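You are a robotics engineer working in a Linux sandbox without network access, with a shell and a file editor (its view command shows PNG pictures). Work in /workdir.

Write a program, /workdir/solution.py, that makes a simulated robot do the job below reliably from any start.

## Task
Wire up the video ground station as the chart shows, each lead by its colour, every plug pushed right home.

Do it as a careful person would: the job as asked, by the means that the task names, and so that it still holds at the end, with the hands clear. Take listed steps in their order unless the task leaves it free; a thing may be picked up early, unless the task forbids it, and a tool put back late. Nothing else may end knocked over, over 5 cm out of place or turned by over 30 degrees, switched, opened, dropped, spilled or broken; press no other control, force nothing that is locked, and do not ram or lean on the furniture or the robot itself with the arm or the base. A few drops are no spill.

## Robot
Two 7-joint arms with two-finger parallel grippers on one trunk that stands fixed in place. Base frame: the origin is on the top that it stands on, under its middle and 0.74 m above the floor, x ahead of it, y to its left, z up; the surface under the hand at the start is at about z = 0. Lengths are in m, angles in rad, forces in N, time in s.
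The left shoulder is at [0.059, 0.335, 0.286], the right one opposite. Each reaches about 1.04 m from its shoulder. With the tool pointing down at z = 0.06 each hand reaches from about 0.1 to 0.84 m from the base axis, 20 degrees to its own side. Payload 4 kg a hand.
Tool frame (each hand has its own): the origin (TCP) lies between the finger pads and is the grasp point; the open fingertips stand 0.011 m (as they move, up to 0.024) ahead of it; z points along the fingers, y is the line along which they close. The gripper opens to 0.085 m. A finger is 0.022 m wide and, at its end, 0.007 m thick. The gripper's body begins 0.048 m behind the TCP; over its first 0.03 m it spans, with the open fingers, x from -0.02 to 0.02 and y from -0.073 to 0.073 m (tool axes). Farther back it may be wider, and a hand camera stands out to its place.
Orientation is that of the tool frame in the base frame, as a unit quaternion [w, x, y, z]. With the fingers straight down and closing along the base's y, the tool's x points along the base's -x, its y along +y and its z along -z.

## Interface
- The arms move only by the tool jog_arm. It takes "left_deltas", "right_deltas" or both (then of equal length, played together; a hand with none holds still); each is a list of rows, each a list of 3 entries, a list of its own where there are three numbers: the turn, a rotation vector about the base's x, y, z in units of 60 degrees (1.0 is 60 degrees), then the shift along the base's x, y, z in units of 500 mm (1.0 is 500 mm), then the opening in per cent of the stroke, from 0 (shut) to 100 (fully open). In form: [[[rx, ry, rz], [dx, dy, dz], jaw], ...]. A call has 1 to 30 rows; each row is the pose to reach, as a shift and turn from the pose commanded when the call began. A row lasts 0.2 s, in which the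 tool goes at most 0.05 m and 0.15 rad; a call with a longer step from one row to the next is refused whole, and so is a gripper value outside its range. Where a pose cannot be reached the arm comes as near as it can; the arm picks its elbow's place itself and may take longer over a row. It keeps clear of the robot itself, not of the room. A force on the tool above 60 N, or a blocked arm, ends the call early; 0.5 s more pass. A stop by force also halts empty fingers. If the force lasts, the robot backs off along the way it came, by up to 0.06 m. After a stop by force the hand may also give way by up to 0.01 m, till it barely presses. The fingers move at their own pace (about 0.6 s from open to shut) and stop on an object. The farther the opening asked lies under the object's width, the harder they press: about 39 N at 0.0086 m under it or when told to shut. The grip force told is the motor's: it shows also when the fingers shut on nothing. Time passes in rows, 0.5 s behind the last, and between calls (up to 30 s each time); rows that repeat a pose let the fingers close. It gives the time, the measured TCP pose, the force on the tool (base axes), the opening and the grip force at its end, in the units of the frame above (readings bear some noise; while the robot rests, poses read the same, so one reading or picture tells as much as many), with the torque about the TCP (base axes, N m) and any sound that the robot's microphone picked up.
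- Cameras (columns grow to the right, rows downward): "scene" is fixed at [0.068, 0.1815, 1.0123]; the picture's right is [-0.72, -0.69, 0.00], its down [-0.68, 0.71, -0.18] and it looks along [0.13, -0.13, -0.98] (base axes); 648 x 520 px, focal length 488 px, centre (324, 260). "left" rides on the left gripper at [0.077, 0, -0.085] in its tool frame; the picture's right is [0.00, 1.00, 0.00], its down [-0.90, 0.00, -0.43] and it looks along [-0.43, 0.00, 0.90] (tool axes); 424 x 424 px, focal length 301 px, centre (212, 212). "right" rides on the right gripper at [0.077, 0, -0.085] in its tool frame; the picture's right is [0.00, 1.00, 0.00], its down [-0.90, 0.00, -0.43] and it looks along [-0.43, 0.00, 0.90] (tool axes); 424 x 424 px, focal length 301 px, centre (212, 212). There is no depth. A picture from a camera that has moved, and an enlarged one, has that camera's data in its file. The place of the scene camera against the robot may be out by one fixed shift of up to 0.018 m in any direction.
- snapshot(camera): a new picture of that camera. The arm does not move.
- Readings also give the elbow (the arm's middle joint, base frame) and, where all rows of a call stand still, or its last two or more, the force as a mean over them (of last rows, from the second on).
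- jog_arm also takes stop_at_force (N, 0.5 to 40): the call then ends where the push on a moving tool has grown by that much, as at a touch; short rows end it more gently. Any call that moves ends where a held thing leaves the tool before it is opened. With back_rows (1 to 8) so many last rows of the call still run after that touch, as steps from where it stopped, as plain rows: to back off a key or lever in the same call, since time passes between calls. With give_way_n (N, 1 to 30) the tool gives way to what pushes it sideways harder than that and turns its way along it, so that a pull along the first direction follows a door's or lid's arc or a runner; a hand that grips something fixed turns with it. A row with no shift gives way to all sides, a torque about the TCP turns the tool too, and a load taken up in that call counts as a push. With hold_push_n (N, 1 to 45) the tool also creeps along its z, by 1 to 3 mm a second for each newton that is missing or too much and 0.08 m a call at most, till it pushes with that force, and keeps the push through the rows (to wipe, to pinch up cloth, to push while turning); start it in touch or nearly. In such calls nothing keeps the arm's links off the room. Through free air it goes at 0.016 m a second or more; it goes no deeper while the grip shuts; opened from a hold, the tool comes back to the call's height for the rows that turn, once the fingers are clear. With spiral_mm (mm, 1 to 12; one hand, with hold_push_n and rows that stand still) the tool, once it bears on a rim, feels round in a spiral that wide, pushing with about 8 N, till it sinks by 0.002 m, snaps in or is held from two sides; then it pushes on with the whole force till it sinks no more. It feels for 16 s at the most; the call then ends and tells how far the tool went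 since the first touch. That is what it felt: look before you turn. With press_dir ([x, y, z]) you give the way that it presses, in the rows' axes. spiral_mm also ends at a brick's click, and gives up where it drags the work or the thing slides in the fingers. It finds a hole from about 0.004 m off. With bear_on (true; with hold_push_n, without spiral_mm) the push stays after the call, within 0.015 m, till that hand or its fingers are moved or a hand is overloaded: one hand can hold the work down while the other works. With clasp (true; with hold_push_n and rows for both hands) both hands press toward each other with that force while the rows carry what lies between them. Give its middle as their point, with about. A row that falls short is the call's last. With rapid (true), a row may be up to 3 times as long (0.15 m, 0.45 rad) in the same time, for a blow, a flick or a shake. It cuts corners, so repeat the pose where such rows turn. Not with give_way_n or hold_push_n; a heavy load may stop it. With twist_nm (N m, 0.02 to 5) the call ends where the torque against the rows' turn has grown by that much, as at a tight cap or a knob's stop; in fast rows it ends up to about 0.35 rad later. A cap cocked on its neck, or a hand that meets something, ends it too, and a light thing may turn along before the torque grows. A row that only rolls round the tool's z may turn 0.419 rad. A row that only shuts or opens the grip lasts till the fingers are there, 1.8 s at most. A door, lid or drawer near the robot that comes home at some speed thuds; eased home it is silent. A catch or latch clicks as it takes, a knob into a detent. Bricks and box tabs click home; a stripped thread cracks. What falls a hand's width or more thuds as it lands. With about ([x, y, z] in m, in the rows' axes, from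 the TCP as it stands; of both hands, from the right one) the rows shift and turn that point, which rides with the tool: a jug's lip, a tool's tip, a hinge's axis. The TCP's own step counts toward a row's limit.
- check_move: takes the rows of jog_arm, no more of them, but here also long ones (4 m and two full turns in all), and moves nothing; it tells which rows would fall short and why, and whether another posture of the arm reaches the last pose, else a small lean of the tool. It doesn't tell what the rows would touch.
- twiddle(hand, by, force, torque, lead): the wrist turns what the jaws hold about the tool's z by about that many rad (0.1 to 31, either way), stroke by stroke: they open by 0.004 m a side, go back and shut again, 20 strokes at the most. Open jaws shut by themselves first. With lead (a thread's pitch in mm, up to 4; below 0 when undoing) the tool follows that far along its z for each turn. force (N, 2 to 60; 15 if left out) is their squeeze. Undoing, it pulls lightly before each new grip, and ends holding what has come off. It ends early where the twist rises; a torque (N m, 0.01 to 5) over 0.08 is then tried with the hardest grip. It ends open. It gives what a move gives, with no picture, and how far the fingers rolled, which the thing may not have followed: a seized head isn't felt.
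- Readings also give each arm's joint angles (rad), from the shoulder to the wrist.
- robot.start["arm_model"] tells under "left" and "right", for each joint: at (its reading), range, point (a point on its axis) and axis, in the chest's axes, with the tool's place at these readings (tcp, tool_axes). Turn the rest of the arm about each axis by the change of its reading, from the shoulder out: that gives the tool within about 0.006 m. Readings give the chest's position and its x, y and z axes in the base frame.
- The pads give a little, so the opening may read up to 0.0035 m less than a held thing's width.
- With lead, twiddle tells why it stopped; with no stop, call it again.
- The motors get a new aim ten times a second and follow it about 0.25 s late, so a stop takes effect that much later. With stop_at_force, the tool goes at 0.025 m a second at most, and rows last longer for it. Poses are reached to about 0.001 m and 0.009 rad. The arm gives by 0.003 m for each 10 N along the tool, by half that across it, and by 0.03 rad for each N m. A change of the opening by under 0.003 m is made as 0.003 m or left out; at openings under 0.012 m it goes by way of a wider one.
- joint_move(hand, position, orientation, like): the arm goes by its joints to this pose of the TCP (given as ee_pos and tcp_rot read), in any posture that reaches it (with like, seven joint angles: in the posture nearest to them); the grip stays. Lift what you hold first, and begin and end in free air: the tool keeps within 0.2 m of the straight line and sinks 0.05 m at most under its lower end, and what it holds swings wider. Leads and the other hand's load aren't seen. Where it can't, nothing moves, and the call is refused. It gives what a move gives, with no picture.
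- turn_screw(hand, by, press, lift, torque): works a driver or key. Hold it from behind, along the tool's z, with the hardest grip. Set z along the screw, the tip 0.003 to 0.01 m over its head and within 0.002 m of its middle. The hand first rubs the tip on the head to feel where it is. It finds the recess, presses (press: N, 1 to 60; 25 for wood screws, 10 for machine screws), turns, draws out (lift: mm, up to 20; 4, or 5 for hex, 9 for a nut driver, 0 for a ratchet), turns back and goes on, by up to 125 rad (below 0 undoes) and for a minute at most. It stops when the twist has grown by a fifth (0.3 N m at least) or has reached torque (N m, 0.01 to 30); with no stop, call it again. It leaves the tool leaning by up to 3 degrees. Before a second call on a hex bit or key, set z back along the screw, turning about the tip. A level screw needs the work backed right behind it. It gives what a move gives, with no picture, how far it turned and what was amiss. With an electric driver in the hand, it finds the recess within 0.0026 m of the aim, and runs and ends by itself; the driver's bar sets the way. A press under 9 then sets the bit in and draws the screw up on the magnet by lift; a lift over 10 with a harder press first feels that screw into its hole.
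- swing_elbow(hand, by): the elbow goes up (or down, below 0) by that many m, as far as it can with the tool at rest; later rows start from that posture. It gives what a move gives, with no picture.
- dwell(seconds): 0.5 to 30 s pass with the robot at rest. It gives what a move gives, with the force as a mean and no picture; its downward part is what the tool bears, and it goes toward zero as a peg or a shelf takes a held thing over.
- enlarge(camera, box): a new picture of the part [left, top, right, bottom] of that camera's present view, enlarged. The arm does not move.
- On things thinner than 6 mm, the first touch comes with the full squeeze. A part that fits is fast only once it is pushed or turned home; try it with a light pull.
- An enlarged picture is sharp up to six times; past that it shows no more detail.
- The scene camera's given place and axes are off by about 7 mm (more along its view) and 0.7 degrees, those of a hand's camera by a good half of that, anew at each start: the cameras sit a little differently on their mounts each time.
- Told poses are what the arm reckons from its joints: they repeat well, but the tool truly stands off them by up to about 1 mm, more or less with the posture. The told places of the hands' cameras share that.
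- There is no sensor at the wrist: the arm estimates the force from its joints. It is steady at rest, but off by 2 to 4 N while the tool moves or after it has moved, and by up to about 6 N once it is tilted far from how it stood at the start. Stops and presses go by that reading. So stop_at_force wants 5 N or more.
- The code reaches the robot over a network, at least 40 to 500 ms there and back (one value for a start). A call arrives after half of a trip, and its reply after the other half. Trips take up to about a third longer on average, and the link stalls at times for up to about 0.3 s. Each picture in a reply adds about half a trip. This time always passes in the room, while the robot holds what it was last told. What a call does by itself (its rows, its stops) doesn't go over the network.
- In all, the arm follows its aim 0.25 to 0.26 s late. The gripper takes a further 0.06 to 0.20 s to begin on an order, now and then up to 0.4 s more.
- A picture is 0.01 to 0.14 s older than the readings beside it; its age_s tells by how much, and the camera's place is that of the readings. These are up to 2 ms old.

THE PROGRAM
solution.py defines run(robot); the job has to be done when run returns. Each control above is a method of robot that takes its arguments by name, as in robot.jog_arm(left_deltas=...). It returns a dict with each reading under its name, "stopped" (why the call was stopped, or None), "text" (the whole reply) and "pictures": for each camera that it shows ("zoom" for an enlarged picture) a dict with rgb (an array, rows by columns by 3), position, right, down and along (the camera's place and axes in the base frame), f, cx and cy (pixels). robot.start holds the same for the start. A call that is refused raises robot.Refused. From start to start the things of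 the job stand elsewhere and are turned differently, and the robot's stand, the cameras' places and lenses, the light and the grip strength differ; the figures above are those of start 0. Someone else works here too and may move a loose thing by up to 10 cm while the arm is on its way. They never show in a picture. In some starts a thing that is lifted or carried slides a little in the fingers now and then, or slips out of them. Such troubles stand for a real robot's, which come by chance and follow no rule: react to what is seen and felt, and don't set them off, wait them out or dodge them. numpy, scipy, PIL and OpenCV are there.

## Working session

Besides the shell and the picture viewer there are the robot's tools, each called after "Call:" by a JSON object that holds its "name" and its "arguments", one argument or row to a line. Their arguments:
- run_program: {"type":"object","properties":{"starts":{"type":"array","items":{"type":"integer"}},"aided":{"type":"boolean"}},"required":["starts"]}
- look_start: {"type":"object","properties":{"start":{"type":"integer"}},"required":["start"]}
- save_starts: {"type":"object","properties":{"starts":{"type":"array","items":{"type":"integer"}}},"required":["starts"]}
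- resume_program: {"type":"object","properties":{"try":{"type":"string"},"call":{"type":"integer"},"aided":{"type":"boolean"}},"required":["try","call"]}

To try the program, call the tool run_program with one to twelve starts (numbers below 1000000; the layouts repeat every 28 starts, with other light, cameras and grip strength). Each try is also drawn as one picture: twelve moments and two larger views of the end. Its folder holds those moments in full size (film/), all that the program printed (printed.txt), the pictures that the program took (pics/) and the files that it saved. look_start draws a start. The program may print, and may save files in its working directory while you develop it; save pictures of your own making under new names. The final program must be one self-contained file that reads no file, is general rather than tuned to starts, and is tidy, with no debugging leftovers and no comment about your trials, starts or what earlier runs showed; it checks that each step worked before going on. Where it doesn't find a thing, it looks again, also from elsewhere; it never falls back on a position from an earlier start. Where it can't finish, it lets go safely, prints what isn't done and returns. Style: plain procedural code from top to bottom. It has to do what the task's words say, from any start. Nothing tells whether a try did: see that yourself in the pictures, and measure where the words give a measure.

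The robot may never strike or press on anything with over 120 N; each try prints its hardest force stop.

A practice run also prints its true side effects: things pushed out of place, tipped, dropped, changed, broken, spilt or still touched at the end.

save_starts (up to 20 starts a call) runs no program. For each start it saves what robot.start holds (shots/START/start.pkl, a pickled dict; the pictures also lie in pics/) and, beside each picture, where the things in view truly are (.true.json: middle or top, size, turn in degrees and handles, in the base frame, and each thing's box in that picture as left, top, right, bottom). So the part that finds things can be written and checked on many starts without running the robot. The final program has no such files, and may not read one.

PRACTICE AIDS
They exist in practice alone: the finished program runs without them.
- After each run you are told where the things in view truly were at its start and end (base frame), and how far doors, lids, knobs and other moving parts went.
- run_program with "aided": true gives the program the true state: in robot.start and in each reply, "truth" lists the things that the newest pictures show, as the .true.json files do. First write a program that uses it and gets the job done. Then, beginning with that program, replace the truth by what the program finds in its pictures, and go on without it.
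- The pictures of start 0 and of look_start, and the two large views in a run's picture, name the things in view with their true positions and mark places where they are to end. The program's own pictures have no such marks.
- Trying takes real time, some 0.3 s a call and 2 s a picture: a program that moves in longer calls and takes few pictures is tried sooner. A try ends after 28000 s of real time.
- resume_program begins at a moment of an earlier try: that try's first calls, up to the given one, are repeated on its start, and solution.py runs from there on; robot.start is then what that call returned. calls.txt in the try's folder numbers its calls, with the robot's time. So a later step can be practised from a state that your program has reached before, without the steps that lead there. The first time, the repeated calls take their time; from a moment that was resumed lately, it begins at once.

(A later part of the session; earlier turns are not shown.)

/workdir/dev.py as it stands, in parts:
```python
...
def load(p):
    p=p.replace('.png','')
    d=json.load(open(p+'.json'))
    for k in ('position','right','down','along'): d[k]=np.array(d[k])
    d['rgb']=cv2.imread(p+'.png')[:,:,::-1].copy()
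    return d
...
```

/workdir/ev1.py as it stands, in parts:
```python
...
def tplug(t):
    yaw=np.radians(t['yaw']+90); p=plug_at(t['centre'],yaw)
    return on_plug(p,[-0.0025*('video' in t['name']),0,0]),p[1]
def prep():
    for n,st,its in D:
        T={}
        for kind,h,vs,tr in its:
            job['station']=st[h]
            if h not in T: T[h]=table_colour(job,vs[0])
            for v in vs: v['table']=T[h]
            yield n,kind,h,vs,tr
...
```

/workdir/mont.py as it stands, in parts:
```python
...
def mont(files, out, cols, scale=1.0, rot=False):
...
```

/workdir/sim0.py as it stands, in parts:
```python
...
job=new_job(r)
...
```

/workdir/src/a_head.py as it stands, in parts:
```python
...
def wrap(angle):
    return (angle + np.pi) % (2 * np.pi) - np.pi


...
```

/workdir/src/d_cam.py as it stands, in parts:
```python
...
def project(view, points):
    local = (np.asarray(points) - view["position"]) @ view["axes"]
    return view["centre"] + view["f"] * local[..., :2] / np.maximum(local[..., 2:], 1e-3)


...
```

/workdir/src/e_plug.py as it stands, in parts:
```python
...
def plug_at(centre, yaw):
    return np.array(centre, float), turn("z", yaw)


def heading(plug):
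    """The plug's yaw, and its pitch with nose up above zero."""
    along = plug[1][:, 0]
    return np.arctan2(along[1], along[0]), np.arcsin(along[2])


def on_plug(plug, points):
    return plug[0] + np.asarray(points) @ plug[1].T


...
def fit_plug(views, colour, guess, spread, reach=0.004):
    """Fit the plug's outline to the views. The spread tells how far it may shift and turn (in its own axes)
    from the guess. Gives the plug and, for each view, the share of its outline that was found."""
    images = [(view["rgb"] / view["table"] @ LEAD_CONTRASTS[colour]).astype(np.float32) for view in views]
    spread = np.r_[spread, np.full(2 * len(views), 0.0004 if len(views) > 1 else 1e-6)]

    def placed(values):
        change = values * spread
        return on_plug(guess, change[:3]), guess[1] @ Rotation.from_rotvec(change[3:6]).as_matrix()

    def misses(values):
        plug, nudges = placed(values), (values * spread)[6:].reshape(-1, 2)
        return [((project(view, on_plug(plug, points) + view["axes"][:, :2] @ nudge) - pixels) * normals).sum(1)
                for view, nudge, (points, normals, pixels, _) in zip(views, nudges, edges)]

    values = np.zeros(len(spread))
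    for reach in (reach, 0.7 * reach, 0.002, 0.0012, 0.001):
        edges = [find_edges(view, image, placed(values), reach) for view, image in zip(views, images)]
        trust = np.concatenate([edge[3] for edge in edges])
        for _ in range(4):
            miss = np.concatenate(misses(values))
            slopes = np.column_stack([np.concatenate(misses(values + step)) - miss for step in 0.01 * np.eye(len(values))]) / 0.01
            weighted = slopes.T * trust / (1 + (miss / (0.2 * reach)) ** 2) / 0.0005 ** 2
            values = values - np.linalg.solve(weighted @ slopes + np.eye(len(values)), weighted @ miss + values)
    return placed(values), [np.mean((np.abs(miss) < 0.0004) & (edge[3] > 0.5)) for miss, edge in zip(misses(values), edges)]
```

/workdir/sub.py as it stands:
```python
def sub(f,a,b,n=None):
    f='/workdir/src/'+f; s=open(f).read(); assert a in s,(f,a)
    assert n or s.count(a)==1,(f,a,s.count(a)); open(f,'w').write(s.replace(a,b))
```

```bash
cd /workdir; cat src/y_data.py src/z_dev.py sim0.py lg.py data.py ev1.py sub.py; ls; ls runs
```

```text
def survey_view(job, x, y):
    options = list(itertools.product((0.0, 0.4, -0.4), (0.0, -0.2), (0.0, 0.2, -0.2)))
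    target = to_base(job["station"], [x, y, 0])
    paths = [[aim(target, 0.39, 0.13, *angles)] for angles in options]
    if begin_path(job, paths, [np.abs(angles) @ [0.4, 1, 1] for angles in options]) is None:
        return None
    return look(job)


def inspect(job, point):
    options = list(itertools.product((0.0, 0.4, -0.4), (0.0, -0.2, -0.4, 0.2), (0.0, 0.25, -0.25, 0.5, -0.5)))
    paths = [[moved(aim(point, 0.33, 0.17, *angles), turn("z", angles[0]) @ offset)
              for offset in ([0.04, 0.09, 0], [-0.07, 0, 0], [0.04, -0.09, 0])] for angles in options]
    index = begin_path(job, paths, [np.abs(angles) @ [0.4, 1, 1] for angles in options])
    if index is None:
        return None
    dbg(job, 'inspect', job['hand'], options[index])
    views = [look_closely(job, point, 0.05)]
    for pose in paths[index][1:]:
        travel(job, pose)
        views.append(look_closely(job, point, 0.05))
    return views


def run(robot):
    job = new_job(robot)
    set_up(job)
    print(job['mounts'], job['stations'])
    tr = {}
    for y in (0.3, 0.03, -0.24):
        survey_view(job, -0.12, y)
        dbg(job, 'survey', job['hand'], job['pose'])
        for t in robot.log[-1][2]['truth']:
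            if 'plug' in t['name']: tr[tuple(t['centre'])] = t
    for col in ('yellow', 'red', 'orange', 'green', 'white'):
        t = [t for t in tr.values() if col in t['name']]
        if not t: continue
        t = t[0]
        inspect(job, np.array(t['centre']))
        dbg(job, 'inspected', t)
        yaw = np.radians(t['yaw'] + 90)
        opts = list(itertools.product((0, np.pi), (0.21, 0.44, -0.21)))
        paths = []
        for fl, tilt in opts:
            g = np.r_[np.array(t['centre']) - 0.02 * tool_axes(np.r_[0, 0, 0, yaw + fl, tilt, 0])[:, 2], yaw + fl, tilt, 0]
            paths.append([moved(g, [0, 0, 0.12]), moved(g, [0, 0, 0.045])])
        i = begin_path(job, paths, [fl + abs(tilt - 0.21) for fl, tilt in opts])
        if i is None: print('no path'); continue
        travel(job, paths[i][1], jaw=35)
        look_closely(job, np.array(t['centre']), 0.035)
        dbg(job, 'hover', job['hand'], opts[i])
        travel(job, paths[i][0])


import pickle as _pk, time as _tm
np.set_printoptions(precision=4, suppress=True, linewidth=200)
class _Log:
    def __init__(s, r):
        s.r, s.start, s.Refused, s.n, s.log = r, r.start, r.Refused, 0, []
        s.keep('start', {}, r.start)
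    def keep(s, name, kw, rep):
        rep = dict(rep)
        if rep.get('pictures'):
            rep['pictures'] = {k: {a: (cv2.imencode('.png', b, [16, 1])[1] if a == 'rgb' else b) for a, b in p.items()} for k, p in rep['pictures'].items()}
        s.log.append((name, kw, rep))
    def __getattr__(s, name):
        def call(**kw):
            s.n += 1
            try: rep = getattr(s.r, name)(**kw)
            except s.r.Refused as e:
                s.log.append((name, kw, {'refused': str(e)})); print('  REFUSED', s.n, name, e); raise
            s.keep(name, kw, rep)
            if rep.get('heard') or rep.get('stopped'): print('   #', s.n, name, rep.get('heard'), '|', (rep.get('stopped') or '')[:110])
            return rep
        return call
_run = run
def dbg(job, *a): print('[%d]' % job['robot'].n, *a)
def run(robot):
    L = _Log(robot); t = _tm.time()
    try: _run(L)
    finally:
        print('real time', round(_tm.time() - t)); _pk.dump(L.log, open('log.pkl', 'wb'))
import pickle,numpy as np,time,types,sys
src=''.join(open(f'/workdir/src/{n}.py').read() for n in ('a_head','b_plan','c_move','d_cam','e_plug'))
exec(src)
class R: pass
r=R(); r.start=pickle.load(open('/workdir/shots/0/start.pkl','rb'))
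job=new_job(r)
np.set_printoptions(precision=3,suppress=True,linewidth=160)
if __name__=='__main__':
  for h in HANDS:
    print(h,forward(job,h,home_posture(job,h)[None])[0],forward(job,h,PARKED[None])[0],forward(job,h,job['joints'][h][None])[0])
  for s in range(28):
    r.start=pickle.load(open(f'/workdir/shots/{s}/start.pkl','rb')); job=new_job(r)
    for st in ([0.34,0.0,0,0],):
        job['station']=np.array(st,float)
        now=job['joints']['left']; g=PARKED.copy(); g[6]=np.round(now[6]/2.8)*2.8
        print(s,swing_strain(job,'left',now,g[None]).round(2),end=' ')
  job['station']=np.array([0.36, 0.1, 0.0, 0.0]); job['hand']='right'; job['joints']['left']=PARKED
  for y in (0.1,-0.05,0.2):
    t=time.time(); paths = [[aim(np.array([0.41, y, 0.05]), 0.44, 0.45, 0.0, tilt)] for tilt in (0.3, 0.2, 0.1)]
    print(np.array(paths)[:,0],plan(job,paths,[0,.3,.6]),time.time()-t)
  for st in ([0.39,0,0,0],[0.34,0.05,0,0],[0.44,0.1,0,0]):
   station=job['station']=np.array(st,float)
   for hand in HANDS:
    side = 1 if hand == "left" else -1
    for y, yaw, distance in ((0.15, 0.0, 0.24), (0.05, 0.65, 0.27), (0.05, -0.6, 0.27), (-0.1, 0.0, 0.26)):
        options = list(itertools.product((0.35, 0.2, 0.05), (0.0, -0.06 * side, -0.12 * side)))
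        paths = [[aim(to_base(station, [0, y + aside, 0.048]), distance, 0.42, station[3] + yaw, tilt)] for tilt, aside in options]
        f=plan(job,paths,[2 * (0.35 - tilt) + 4 * abs(aside) for tilt, aside in options], [hand])
        print(st,hand,y,yaw,f and (options[f[0]],paths[f[0]][0][:3],f[2]))
import pickle,cv2,numpy as np
def loadlog(run):
    L=pickle.load(open(f'/workdir/runs/{run}/log.pkl','rb'))
    for n,kw,rep in L:
        for p in (rep.get('pictures') or {}).values():
            p['rgb']=cv2.imdecode(p['rgb'],1)
    return L
def pic(L,i): return list(L[i][2]['pictures'].values())[0]
def bgr(L,i): return pic(L,i)['rgb'][:,:,::-1]
from sim0 import *
from lg import *; from mont import *
import glob,re
from numpy import array
def runs(pat='01[01]_*'):
    for d in sorted(glob.glob('/workdir/runs/'+pat)):
        t=open(d+'/printed.txt').read().split('\n'); l=t[0]
        i=l.index('} {'); mounts=eval(l[:i+1]); st=eval(l[i+2:])
        L=loadlog(d.split('/')[-1])
        yield d.split('/')[-1],L,mounts,st,t
def items(L,mounts,t):
    out=[]
    for k,l in enumerate(t):
        m=re.match(r'\[(\d+)\] survey (\w+)',l)
        if m: out.append(('survey',m[2],[remount(pic(L,int(m[1])),mounts[m[2]])],L[int(m[1])][2]['truth']))
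        m=re.match(r'\[(\d+)\] inspect (\w+)',l)
        if m:
            tr=eval(t[k+1][t[k+1].index('{'):]); n=int(m[1])
            out.append(('inspect',m[2],[remount(pic(L,n+i),mounts[m[2]]) for i in (1,3,5)],tr))
        m=re.match(r'\[(\d+)\] hover (\w+)',l)
        if m: out.append(('hover',m[2],[remount(pic(L,int(m[1])),mounts[m[2]])],tr))
    return out
if __name__=='__main__':
    D=[(n,st,items(L,m,t)) for n,L,m,st,t in runs()]
    pickle.dump(D,open('D.pkl','wb'))
    C={}
    for n,st,its in D:
        for kind,h,vs,tr in its:
            for v in vs:
                for t in (tr if kind=='survey' else [tr]):
                    if 'plug' not in t['name']: continue
                    uv=project(v,np.array(t['centre'])+[0,0,0.004]).astype(int)
                    if not(5<uv[0]<418 and 5<uv[1]<(235 if kind=='survey' else 418)): continue
                    c=v['rgb'][uv[1]-1:uv[1]+2,uv[0]-1:uv[0]+2].reshape(-1,3).mean(0)
                    P=np.array(t['centre'])*[1,1,0]+grid(np.array([-0.05,-0.03,0]),np.array([0.003,0,0]),np.array([0,0.003,0]),20,20)
                    b=sample(v,v['rgb'],P).reshape(-1,3); b=np.median(b[b.sum(1)>0],0)
                    C.setdefault((t['name'].split()[0],kind=='survey'),[]).append(np.r_[c,b])
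    for k in sorted(C):
        a=np.array(C[k])+4; l=np.log(a); d=l[:,:3]-l[:,3:]
        f=np.c_[d[:,0]-d[:,1],d[:,1]-d[:,2],np.log(a[:,:3].max(1)/a[:,3:].max(1)),l[:,3]-l[:,4],l[:,4]-l[:,5]]
        print(k,len(a),'rg,gb,br,table rg,gb'); print(np.percentile(f,[2,50,98],axis=0).T.round(2).tolist(),np.median(a,0)-4)
    ims=[v['rgb'][:,:,::-1] for n,st,its in D[3:] for kind,h,vs,tr in its[:2] for v in vs]
    mont(ims,'v/a.png',6,0.75,rot=True)
from sim0 import *
from mont import *
import sys
D=pickle.load(open('D.pkl','rb'))
def tplug(t):
    yaw=np.radians(t['yaw']+90); p=plug_at(t['centre'],yaw)
    return on_plug(p,[-0.0025*('video' in t['name']),0,0]),p[1]
def prep():
    for n,st,its in D:
        T={}
        for kind,h,vs,tr in its:
            job['station']=st[h]
            if h not in T: T[h]=table_colour(job,vs[0])
            for v in vs: v['table']=T[h]
            yield n,kind,h,vs,tr
def draw(v,plug):
    im=v['rgb'][:,:,::-1].copy(); P,N,s=outline(v,plug)
    for u in project(v,on_plug(plug,P)): cv2.circle(im,tuple((u*16-8).astype(int)),12,(255,0,0),-1,cv2.LINE_AA,4)
    return im
if __name__=='__main__' and sys.argv[1]=='s':
  E=[];F=[];ims=[]
  for n,kind,h,vs,tr in prep():
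    if kind!='survey': continue
    v=vs[0]; t0=time.time()
    M=lead_maps(v); ims.append((np.dstack([M['white']+0*M['red'],M['white']+M['green']+M['yellow']+.5*M['orange'],M['white']+M['red']+M['yellow']+M['orange']]).clip(0,1)*255).astype(np.uint8))
    for col in WIRING:
        f=spot_plugs(job,v,col,v['position']+[0.06,0,0],0.24)
        T=[tplug(t) for t in tr if 'plug' in t['name'] and col in t['name']]
        for s,p in f:
            d=[np.linalg.norm(p[0]-q[0]) for q in T]
            if d and min(d)<0.012: q=T[np.argmin(d)]; E.append([s,*(1000*(p[0]-q[0])@q[1])[:2],np.degrees(wrap(heading(p)[0]-heading(q)[0]))])
            else: print('false',n,col,round(s,2),to_station(job['station'],p[0]))
        for q in T:
            u=project(v,q[0])
            if abs(q[0][1]-v['position'][1])<0.2 and not any(np.linalg.norm(p[0]-q[0])<0.012 for s,p in f): print('missed',n,col,to_station(job['station'],q[0]),u)
  E=np.array(E); print(len(E),np.percentile(E,[0,2,50,98,100],axis=0),time.time()-t0,(abs(E[:,3])>90).sum())
  mont(ims[9:27],'v/a.png',6,0.75,rot=True)
if __name__=='__main__' and sys.argv[1]=='f':
  E={'inspect':[],'hover':[]};ims=[];rng=np.random.default_rng(0)
  for n,kind,h,vs,t in prep():
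    if kind=='survey': continue
    col=t['name'].split()[0]; q=tplug(t); t0=time.time()
    if kind=='inspect':
        g=plug_at(q[0]+rng.normal(0,0.0012,3)*[1,1,0],heading(q)[0]+rng.normal(0,0.07))
        p,sh=fit_plug(vs,col,g,[0.01,0.01,0.003,0.15,0.12,0.3]); last=p
        g2=plug_at(g[0],heading(g)[0]+np.pi); p2,sh2=fit_plug(vs,col,g2,[0.01,0.01,0.003,0.15,0.12,0.3])
    else:
        g=(last[0]*[1,1,0]+[0,0,0.006],last[1]); p,sh=fit_plug(vs,col,g,[0.005,0.005,0.0003,0.03,0.005,0.1]); sh2=[0]
    e=[*(1000*(p[0]-q[0])@q[1]),np.degrees(wrap(heading(p)[0]-heading(q)[0])),np.degrees(heading(p)[1])-(t['tilt']-90),np.degrees(p[1][2,1]),np.mean(sh),np.mean(sh2)]
    E[kind].append(e)
    if np.mean(sh)<0.8 or abs(e[4])>1 or abs(e[2])>1.5: print(n,kind,h,col,np.round(e,2),np.round(sh,2),t['tilt']); ims+=[draw(v,p) for v in vs]
  for k in E: a=np.array(E[k]); print(k,len(a),'\n',np.percentile(a,[0,50,100],axis=0),a.std(0),time.time()-t0)
  if ims: mont(ims[:12],'v/a.png',6,0.75,rot=True)
def sub(f,a,b,n=None):
    f='/workdir/src/'+f; s=open(f).read(); assert a in s,(f,a)
    assert n or s.count(a)==1,(f,a,s.count(a)); open(f,'w').write(s.replace(a,b))
D.pkl
data.py
dev.py
e0.pkl
ev1.py
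ik0.py
lg.py
lib0.py
m1.py
m2.py
m3.py
mont.py
pics
runs
shots
sim0.py
solution.py
src
start0
sub.py
t1.py
v
003_start0
004_start0
005_start0
006_start0
007_start0
008_start0
009_start0
010_start10
010_start14
010_start26
011_start104
011_start131
011_start190
011_start246
011_start26
011_start33
011_start4
011_start67
```

View /workdir/start0/pics/000_scene.png

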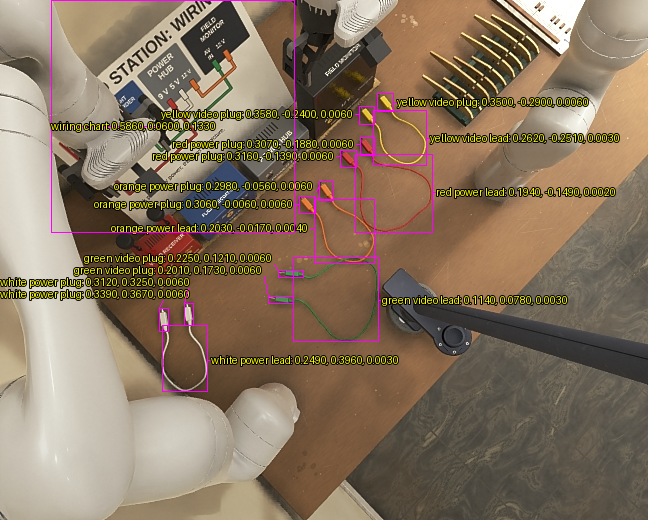

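```bash
cd /workdir; ls shots/0 shots/0/pics; python -c "
import json
t=json.load(open('shots/0/pics/'+[f for f in __import__('os').listdir('shots/0/pics') if 'scene' in f and 'true' in f][0]))
print(json.dumps(t)[:1500])"; cat mont.py; cat lib0.py | head -60; nproc
```

```text
shots/0:
pics
start.pkl

shots/0/pics:
000_left.json
000_left.png
000_left.true.json
000_right.json
000_right.png
000_right.true.json
000_scene.json
000_scene.png
000_scene.true.json
{"time_s": 0.0, "things": [{"name": "white power lead", "centre": [0.249, 0.396, 0.003], "corners": [[0.294, 0.337, 0.006], [0.321, 0.379, 0.006], [0.221, 0.44, 0.002], [0.196, 0.39, 0.002]], "top_z": 0.006, "box": [162, 325, 207, 391]}, {"name": "white power plug", "centre": [0.339, 0.367, 0.006], "size": [0.012, 0.012, 0.046], "yaw": -123.0, "tilt": 90, "foot_top_z": [0.0, 0.012], "box": [159, 308, 168, 331]}, {"name": "white power plug", "centre": [0.312, 0.325, 0.006], "size": [0.012, 0.012, 0.046], "yaw": -123.0, "tilt": 90, "foot_top_z": [0.0, 0.012], "box": [184, 303, 193, 325]}, {"name": "green video lead", "centre": [0.114, 0.078, 0.003], "corners": [[0.107, -0.008, 0.002], [0.206, 0.106, 0.006], [0.182, 0.159, 0.006], [0.039, 0.122, 0.002]], "top_z": 0.006, "box": [293, 257, 378, 341]}, {"name": "green video plug", "centre": [0.201, 0.173, 0.006], "size": [0.012, 0.012, 0.051], "yaw": -54.0, "tilt": 90, "foot_top_z": [0.0, 0.012], "box": [268, 296, 293, 303]}, {"name": "green video plug", "centre": [0.225, 0.121, 0.006], "size": [0.012, 0.012, 0.051], "yaw": -52.0, "tilt": 90, "foot_top_z": [0.0, 0.012], "box": [278, 270, 303, 277]}, {"name": "orange power lead", "centre": [0.203, -0.017, 0.004], "corners": [[0.277, -0.052, 0.006], [0.285, -0.004, 0.006], [0.155, 0.016, 0.004], [0.151, -0.047, 0.006]], "top_z":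 0.007, "box": [314, 199, 374, 263]}, {"name": "orange power plug", "centre": [0.306, -0.006, 0.006], "size": [0.012, 0.012, 0.046], "yaw": -95.0, "tilt": 90,
import sys, cv2, numpy as np
def mont(files, out, cols, scale=1.0, rot=False):
    ims=[cv2.imread(f) if isinstance(f,str) else f for f in files]
    if rot: ims=[i[::-1,::-1] for i in ims]
    h=max(i.shape[0] for i in ims); w=max(i.shape[1] for i in ims)
    rows=(len(ims)+cols-1)//cols
    M=np.zeros((rows*h,cols*w,3),np.uint8)
    for k,i in enumerate(ims):
        M[k//cols*h:k//cols*h+i.shape[0],k%cols*w:k%cols*w+i.shape[1]]=i
    if scale!=1: M=cv2.resize(M,None,fx=scale,fy=scale,interpolation=cv2.INTER_AREA if scale<1 else cv2.INTER_CUBIC)
    cv2.imwrite(out,M)
if __name__=='__main__':
    mont(sys.argv[4:],sys.argv[1],int(sys.argv[2]),float(sys.argv[3]))
import numpy as np, cv2, pickle, time
from scipy.spatial.transform import Rotation as Rot
def quatR(q): return Rot.from_quat([q[1],q[2],q[3],q[0]]).as_matrix()
DOWN=np.diag([-1.,1,-1])
def toolR(yaw,tilt,roll=0):
    return Rot.from_euler('z',yaw).as_matrix()@Rot.from_euler('x',roll).as_matrix()@Rot.from_euler('y',-tilt).as_matrix()@DOWN
S={}
def init(robot):
    r=robot.start
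    for h in ('left','right'): S[h]=(np.array(r[h+'_ee_pos']),quatR(r[h+'_tcp_rot']))
def go(robot,hand,p,R,jaw,step=0.04,**kw):
    p0,R0=S[hand]; p=np.array(p,float)
    d=p-p0; w=Rot.from_matrix(R@R0.T).as_rotvec()
    n=int(max(1,np.ceil(np.linalg.norm(d)/step),np.ceil(np.linalg.norm(w)/0.13)))
    rows=[[list(w*k/n/(np.pi/3)),list(d*k/n/0.5),jaw] for k in range(1,n+1)]
    t=time.time()
    r=robot.jog_arm(**{hand+'_deltas':rows},**kw)
    S[hand]=(np.array(r[hand+'_ee_pos']),quatR(r[hand+'_tcp_rot'])) if r['stopped'] else (p,R)
    print('go',hand,np.round(p,4),'->',r[hand+'_ee_pos'],np.round(Rot.from_matrix(quatR(r[hand+'_tcp_rot'])@R.T).as_rotvec(),3),r[hand+'_wrist_force'],r[hand+'_width'],r[hand+'_joint angles'],r[hand+'_elbow'],r.get('heard',''),r['stopped'] or '',round(time.time()-t,1))
    return r
def pick(robot,hand,C,yaw,T):
    a=np.array([np.cos(yaw),np.sin(yaw),0]); R=toolR(yaw,T)
    G=np.array(C)-a*0.002; G[2]=0.0235*np.cos(T)+0.011*abs(np.sin(T))+0.0012; G-=a*(G[2]-0.006)*np.tan(T)
    go(robot,hand,G+[0,0,0.05],R,35)
    go(robot,hand,G,R,35)
    go(robot,hand,G,R,0)
    go(robot,hand,G+[0,0,0.03],R,0)
    return G,R
def truth(robot,col):
    r=robot.snapshot(camera='scene')
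    print([(t['centre'],t.get('yaw'),t.get('tilt')) for t in r['truth'] if col in t['name'] and 'plug' in t['name']])
2
```

```bash
cd /workdir; python -c "
from mont import *
import cv2,glob
ims=[]
for s in range(28):
    im=cv2.imread(glob.glob(f'shots/{s}/pics/*scene.png')[0])
    # rectify to table
    import json,numpy as np
    j=json.load(open(glob.glob(f'shots/{s}/pics/*scene.json')[0]))
    if s==0: print(j.keys())
    import pickle
    p=pickle.load(open(f'shots/{s}/start.pkl','rb'))['pictures']['scene']
    X,Y=np.meshgrid(np.arange(0.55,0.0,-0.002),np.arange(0.6,-0.4,-0.002),indexing='ij')
    P=np.dstack([X,Y,0*X])-p['position']
    u=p['cx']+p['f']*(P@p['right'])/(P@p['along']); v=p['cy']+p['f']*(P@p['down'])/(P@p['along'])
    o=cv2.remap(p['rgb'][:,:,::-1].copy(),u.astype('f4'),v.astype('f4'),1); cv2.putText(o,str(s),(5,25),0,0.9,(255,255,255),2); ims.append(o)
rows=[np.hstack(ims[i:i+4]) for i in range(0,28,4)]
cv2.imwrite('v/a.png',np.vstack(rows))
"
```

```text
dict_keys(['position', 'right', 'down', 'along', 'f', 'cx', 'cy', 'age_s'])
```

View /workdir/v/a.png

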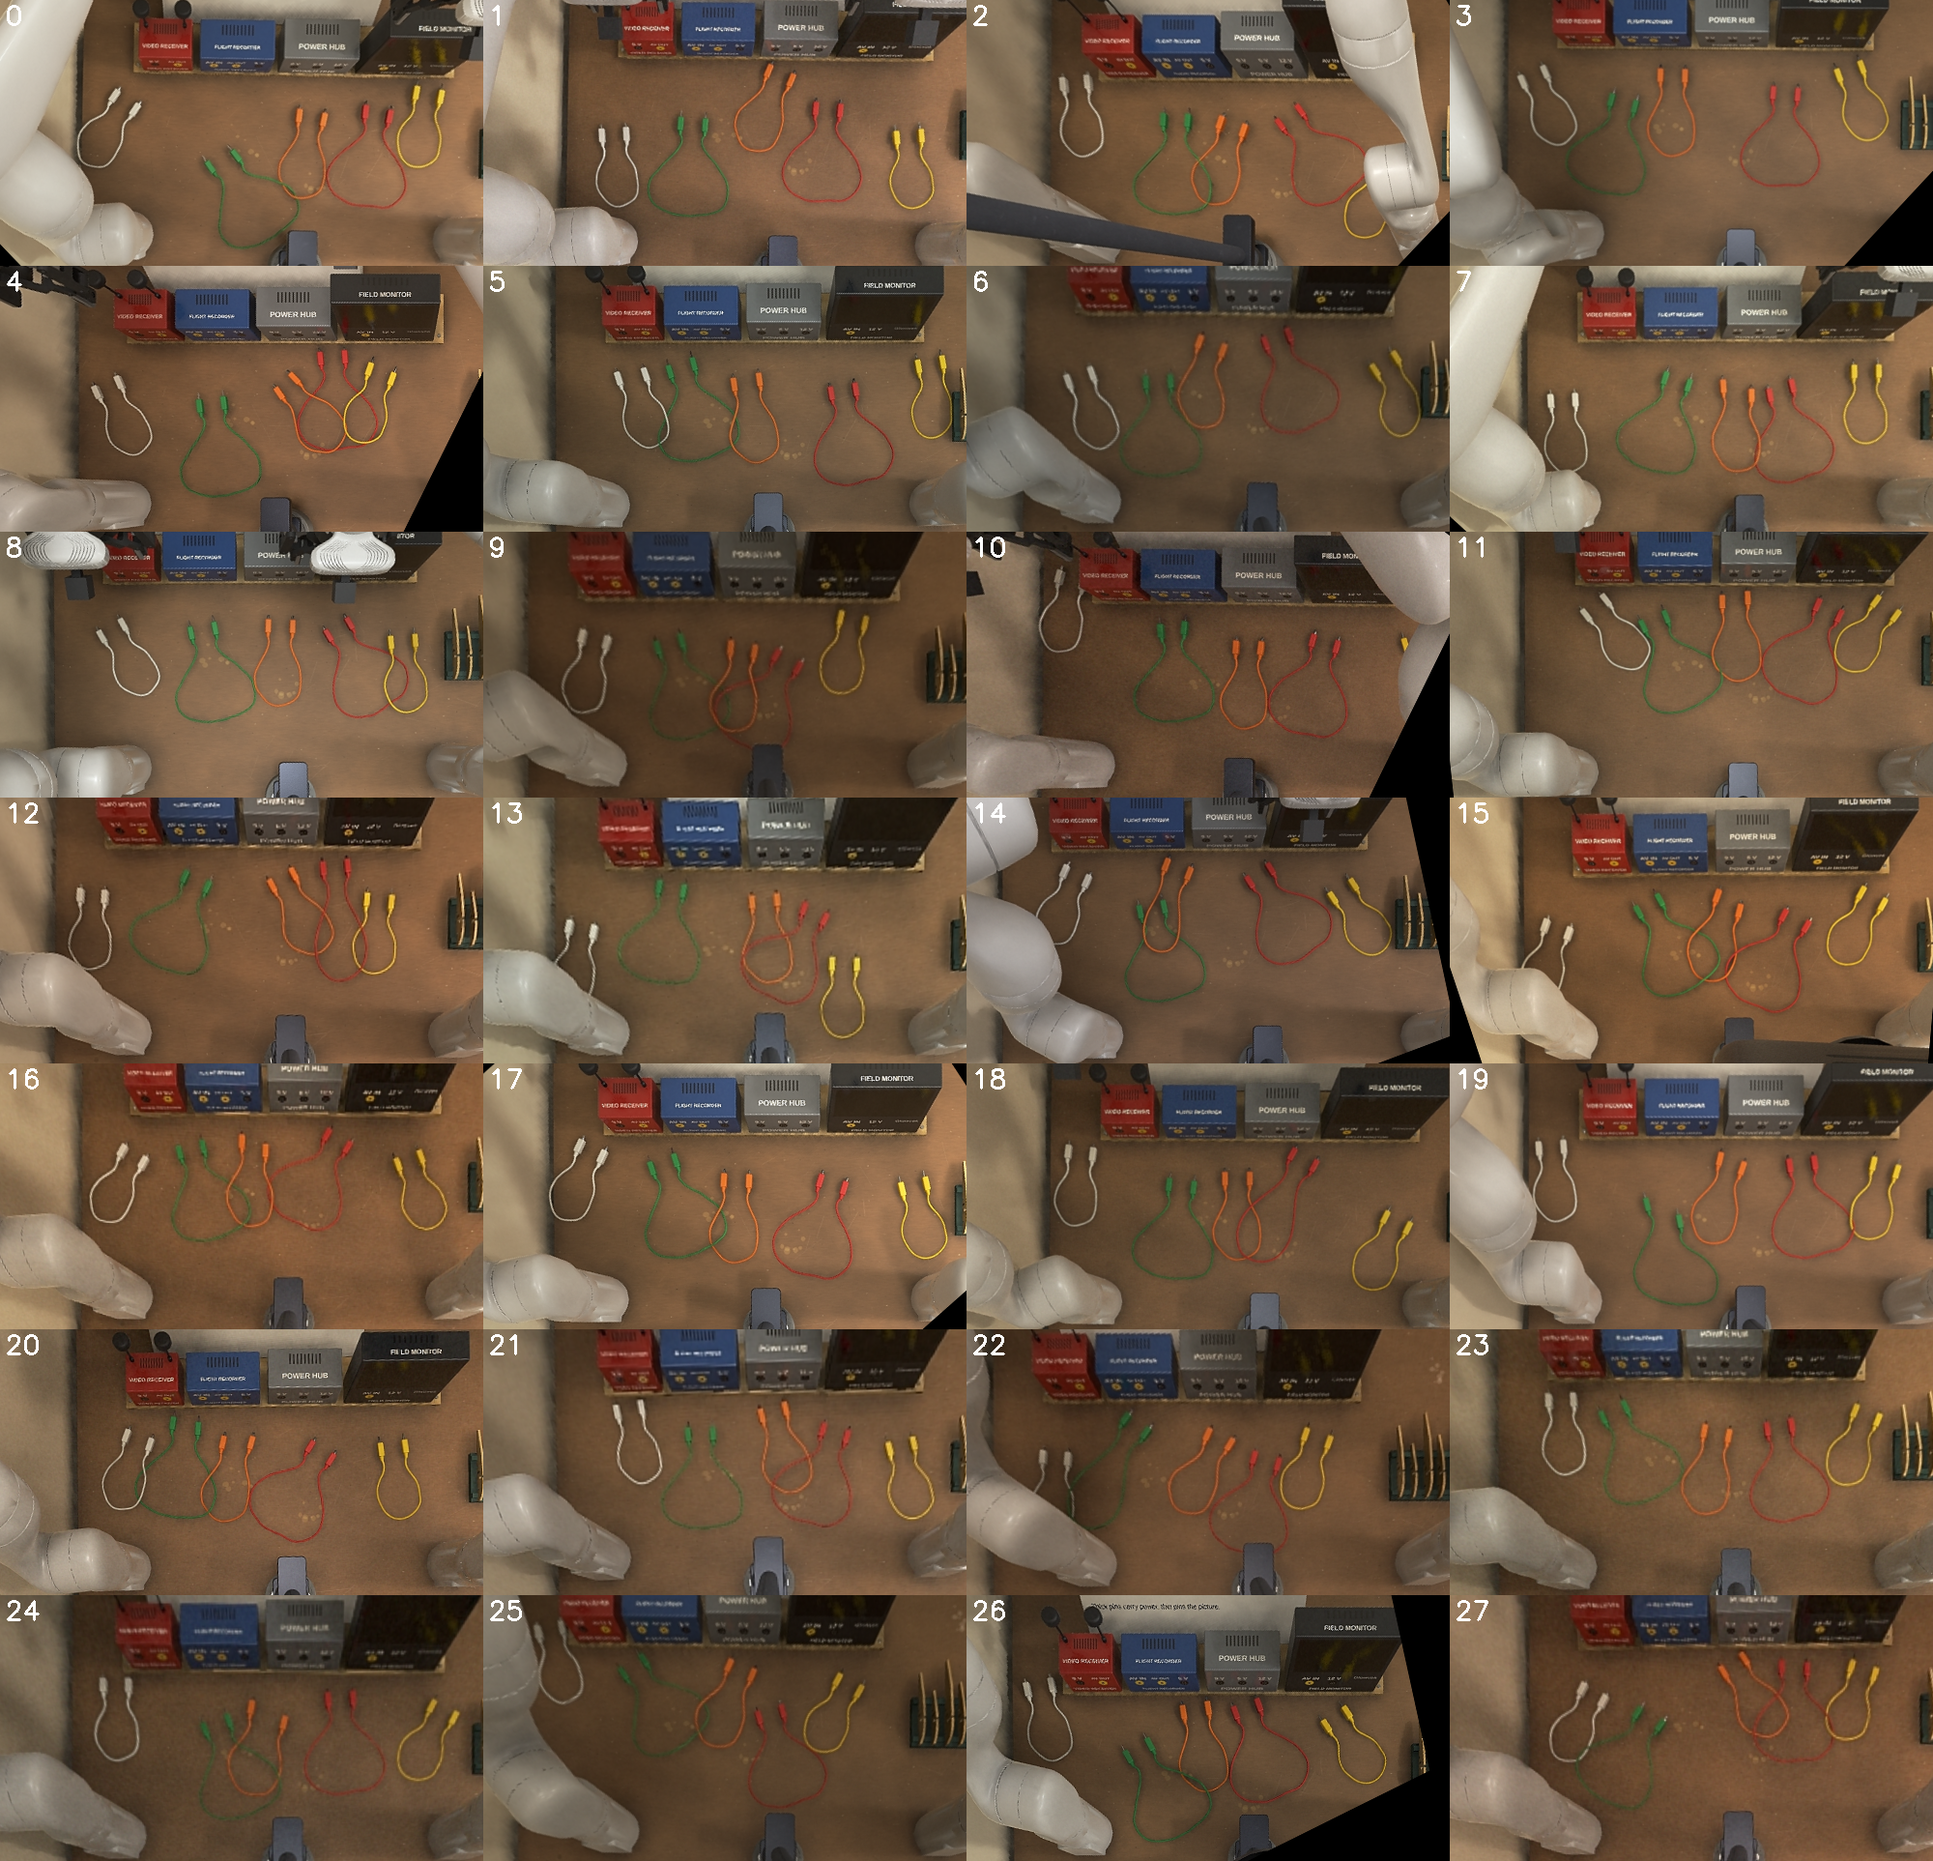

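```bash
cd /workdir; python - <<'E'
from sub import sub
sub('e_plug.py','''    spread = np.r_[spread, np.full(2 * len(views), 0.0004 if len(views) > 1 else 1e-6)]
''','''    spread = np.r_[spread, 0.0003, np.full(2 * len(views), NUDGE if len(views) > 1 else 1e-6)]
''')
sub('e_plug.py','''        plug, nudges = placed(values), (values * spread)[6:].reshape(-1, 2)
        return [((project(view, on_plug(plug, points) + view["axes"][:, :2] @ nudge) - pixels) * normals).sum(1)
''','''        plug, swell, nudges = placed(values), values[6] * spread[6], (values * spread)[7:].reshape(-1, 2)
        return [((project(view, on_plug(plug, points) + view["axes"][:, :2] @ nudge) - pixels) * normals).sum(1) + swell
''')
E
cat > ev2.py <<'E'
from ev1 import *
import sim0
for nud in (0.0004,0.0002,0.0001):
  sim0.NUDGE=nud
  E=[];rng=np.random.default_rng(0);N=[]
  for n,kind,h,vs,t in prep():
    if kind!='inspect': continue
    col=t['name'].split()[0]; q=tplug(t)
    g=plug_at(q[0]+rng.normal(0,0.0012,3)*[1,1,0],heading(q)[0]+rng.normal(0,0.07))
    p,sh=fit_plug(vs,col,g,[0.01,0.01,0.005,0.15,0.12,0.3])
    E.append([*(1000*(p[0]-q[0])@q[1]),np.degrees(wrap(heading(p)[0]-heading(q)[0])),np.degrees(heading(p)[1])-(t['tilt']-90),np.degrees(p[1][2,1]),np.mean(sh)]);N.append((n,h,col))
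  a=np.array(E); print(nud,a.mean(0),a.std(0))
for k in sorted(set(x[:2] for x in N)): print(k,a[[x[:2]==k for x in N],2].round(1),end='; ')
E
python ev2.py
```

```text
0.0004 [-0.064  0.823 -0.229  0.126 -0.261  0.156  0.975] [0.843 0.688 0.369 0.319 0.343 1.193 0.016]
0.0002 [-0.093  0.817 -0.041  0.12  -0.252  0.171  0.974] [0.835 0.689 0.389 0.327 0.369 1.184 0.018]
0.0001 [-0.099  0.812  0.027  0.113 -0.254  0.19   0.973] [0.837 0.687 0.422 0.325 0.446 1.205 0.018]
('010_start10', 'left') [-0.3 -0.2 -0.2 -0.5]; ('010_start10', 'right') [-0.2]; ('010_start14', 'left') [ 0.4 -0.1 -0.1  0.3  0.1]; ('010_start26', 'left') [-0.6]; ('010_start26', 'right') [-0.1]; ('011_start104', 'left') [-0.1  0.3  0.9]; ('011_start104', 'right') [0.  0.7]; ('011_start131', 'left') [ 0.4 -0.2  0.2  0.3]; ('011_start131', 'right') [-0.3]; ('011_start190', 'left') [-0.6  0.  -0.3]; ('011_start190', 'right') [ 0.2 -0.1]; ('011_start246', 'left') [ 0.5 -0.1  0.4]; ('011_start246', 'right') [0.1 0.2]; ('011_start26', 'left') [-0.1 -0.2  0. ]; ('011_start26', 'right') [0.1 0.1]; ('011_start33', 'left') [-0.7 -0.7 -0.2 -0.4]; ('011_start33', 'right') [-0.8]; ('011_start4', 'left') [ 0.2 -0.3  0. ]; ('011_start4', 'right') [-0.3  0.2]; ('011_start67', 'left') [0.1 0.7 0.7 1.4]; ('011_start67', 'right') [0.6]; 
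```

```bash
cd /workdir; sed -i 's/NUDGE/0.0002/' src/e_plug.py; python - <<'E'
from ev1 import *
ims=[]
for n,kind,h,vs,t in prep():
    if n in('011_start26','010_start10') and kind=='survey' and len(ims)<4:
        v=vs[0]; im=v['rgb'][:,:,::-1].copy()
        y,x=np.mgrid[:424,:424]; r=(x-212)/v['f']; d=(y-212)/v['f']
        m=(d>0.1)&(abs(r)<0.13+0.9*d)
        im[m]=im[m]//2+[100,0,0]; ims.append(im)
mont(ims,'v/a.png',4,1)
print(job['model']['left']['range'])
E
```

```text
[[-3.05433, 3.05433], [-2.19911, 2.19911], [-3.05433, 3.05433], [0.03491, 2.53073], [-3.05433, 3.05433], [-2.04204, 2.04204], [-3.05433, 3.05433]]
```

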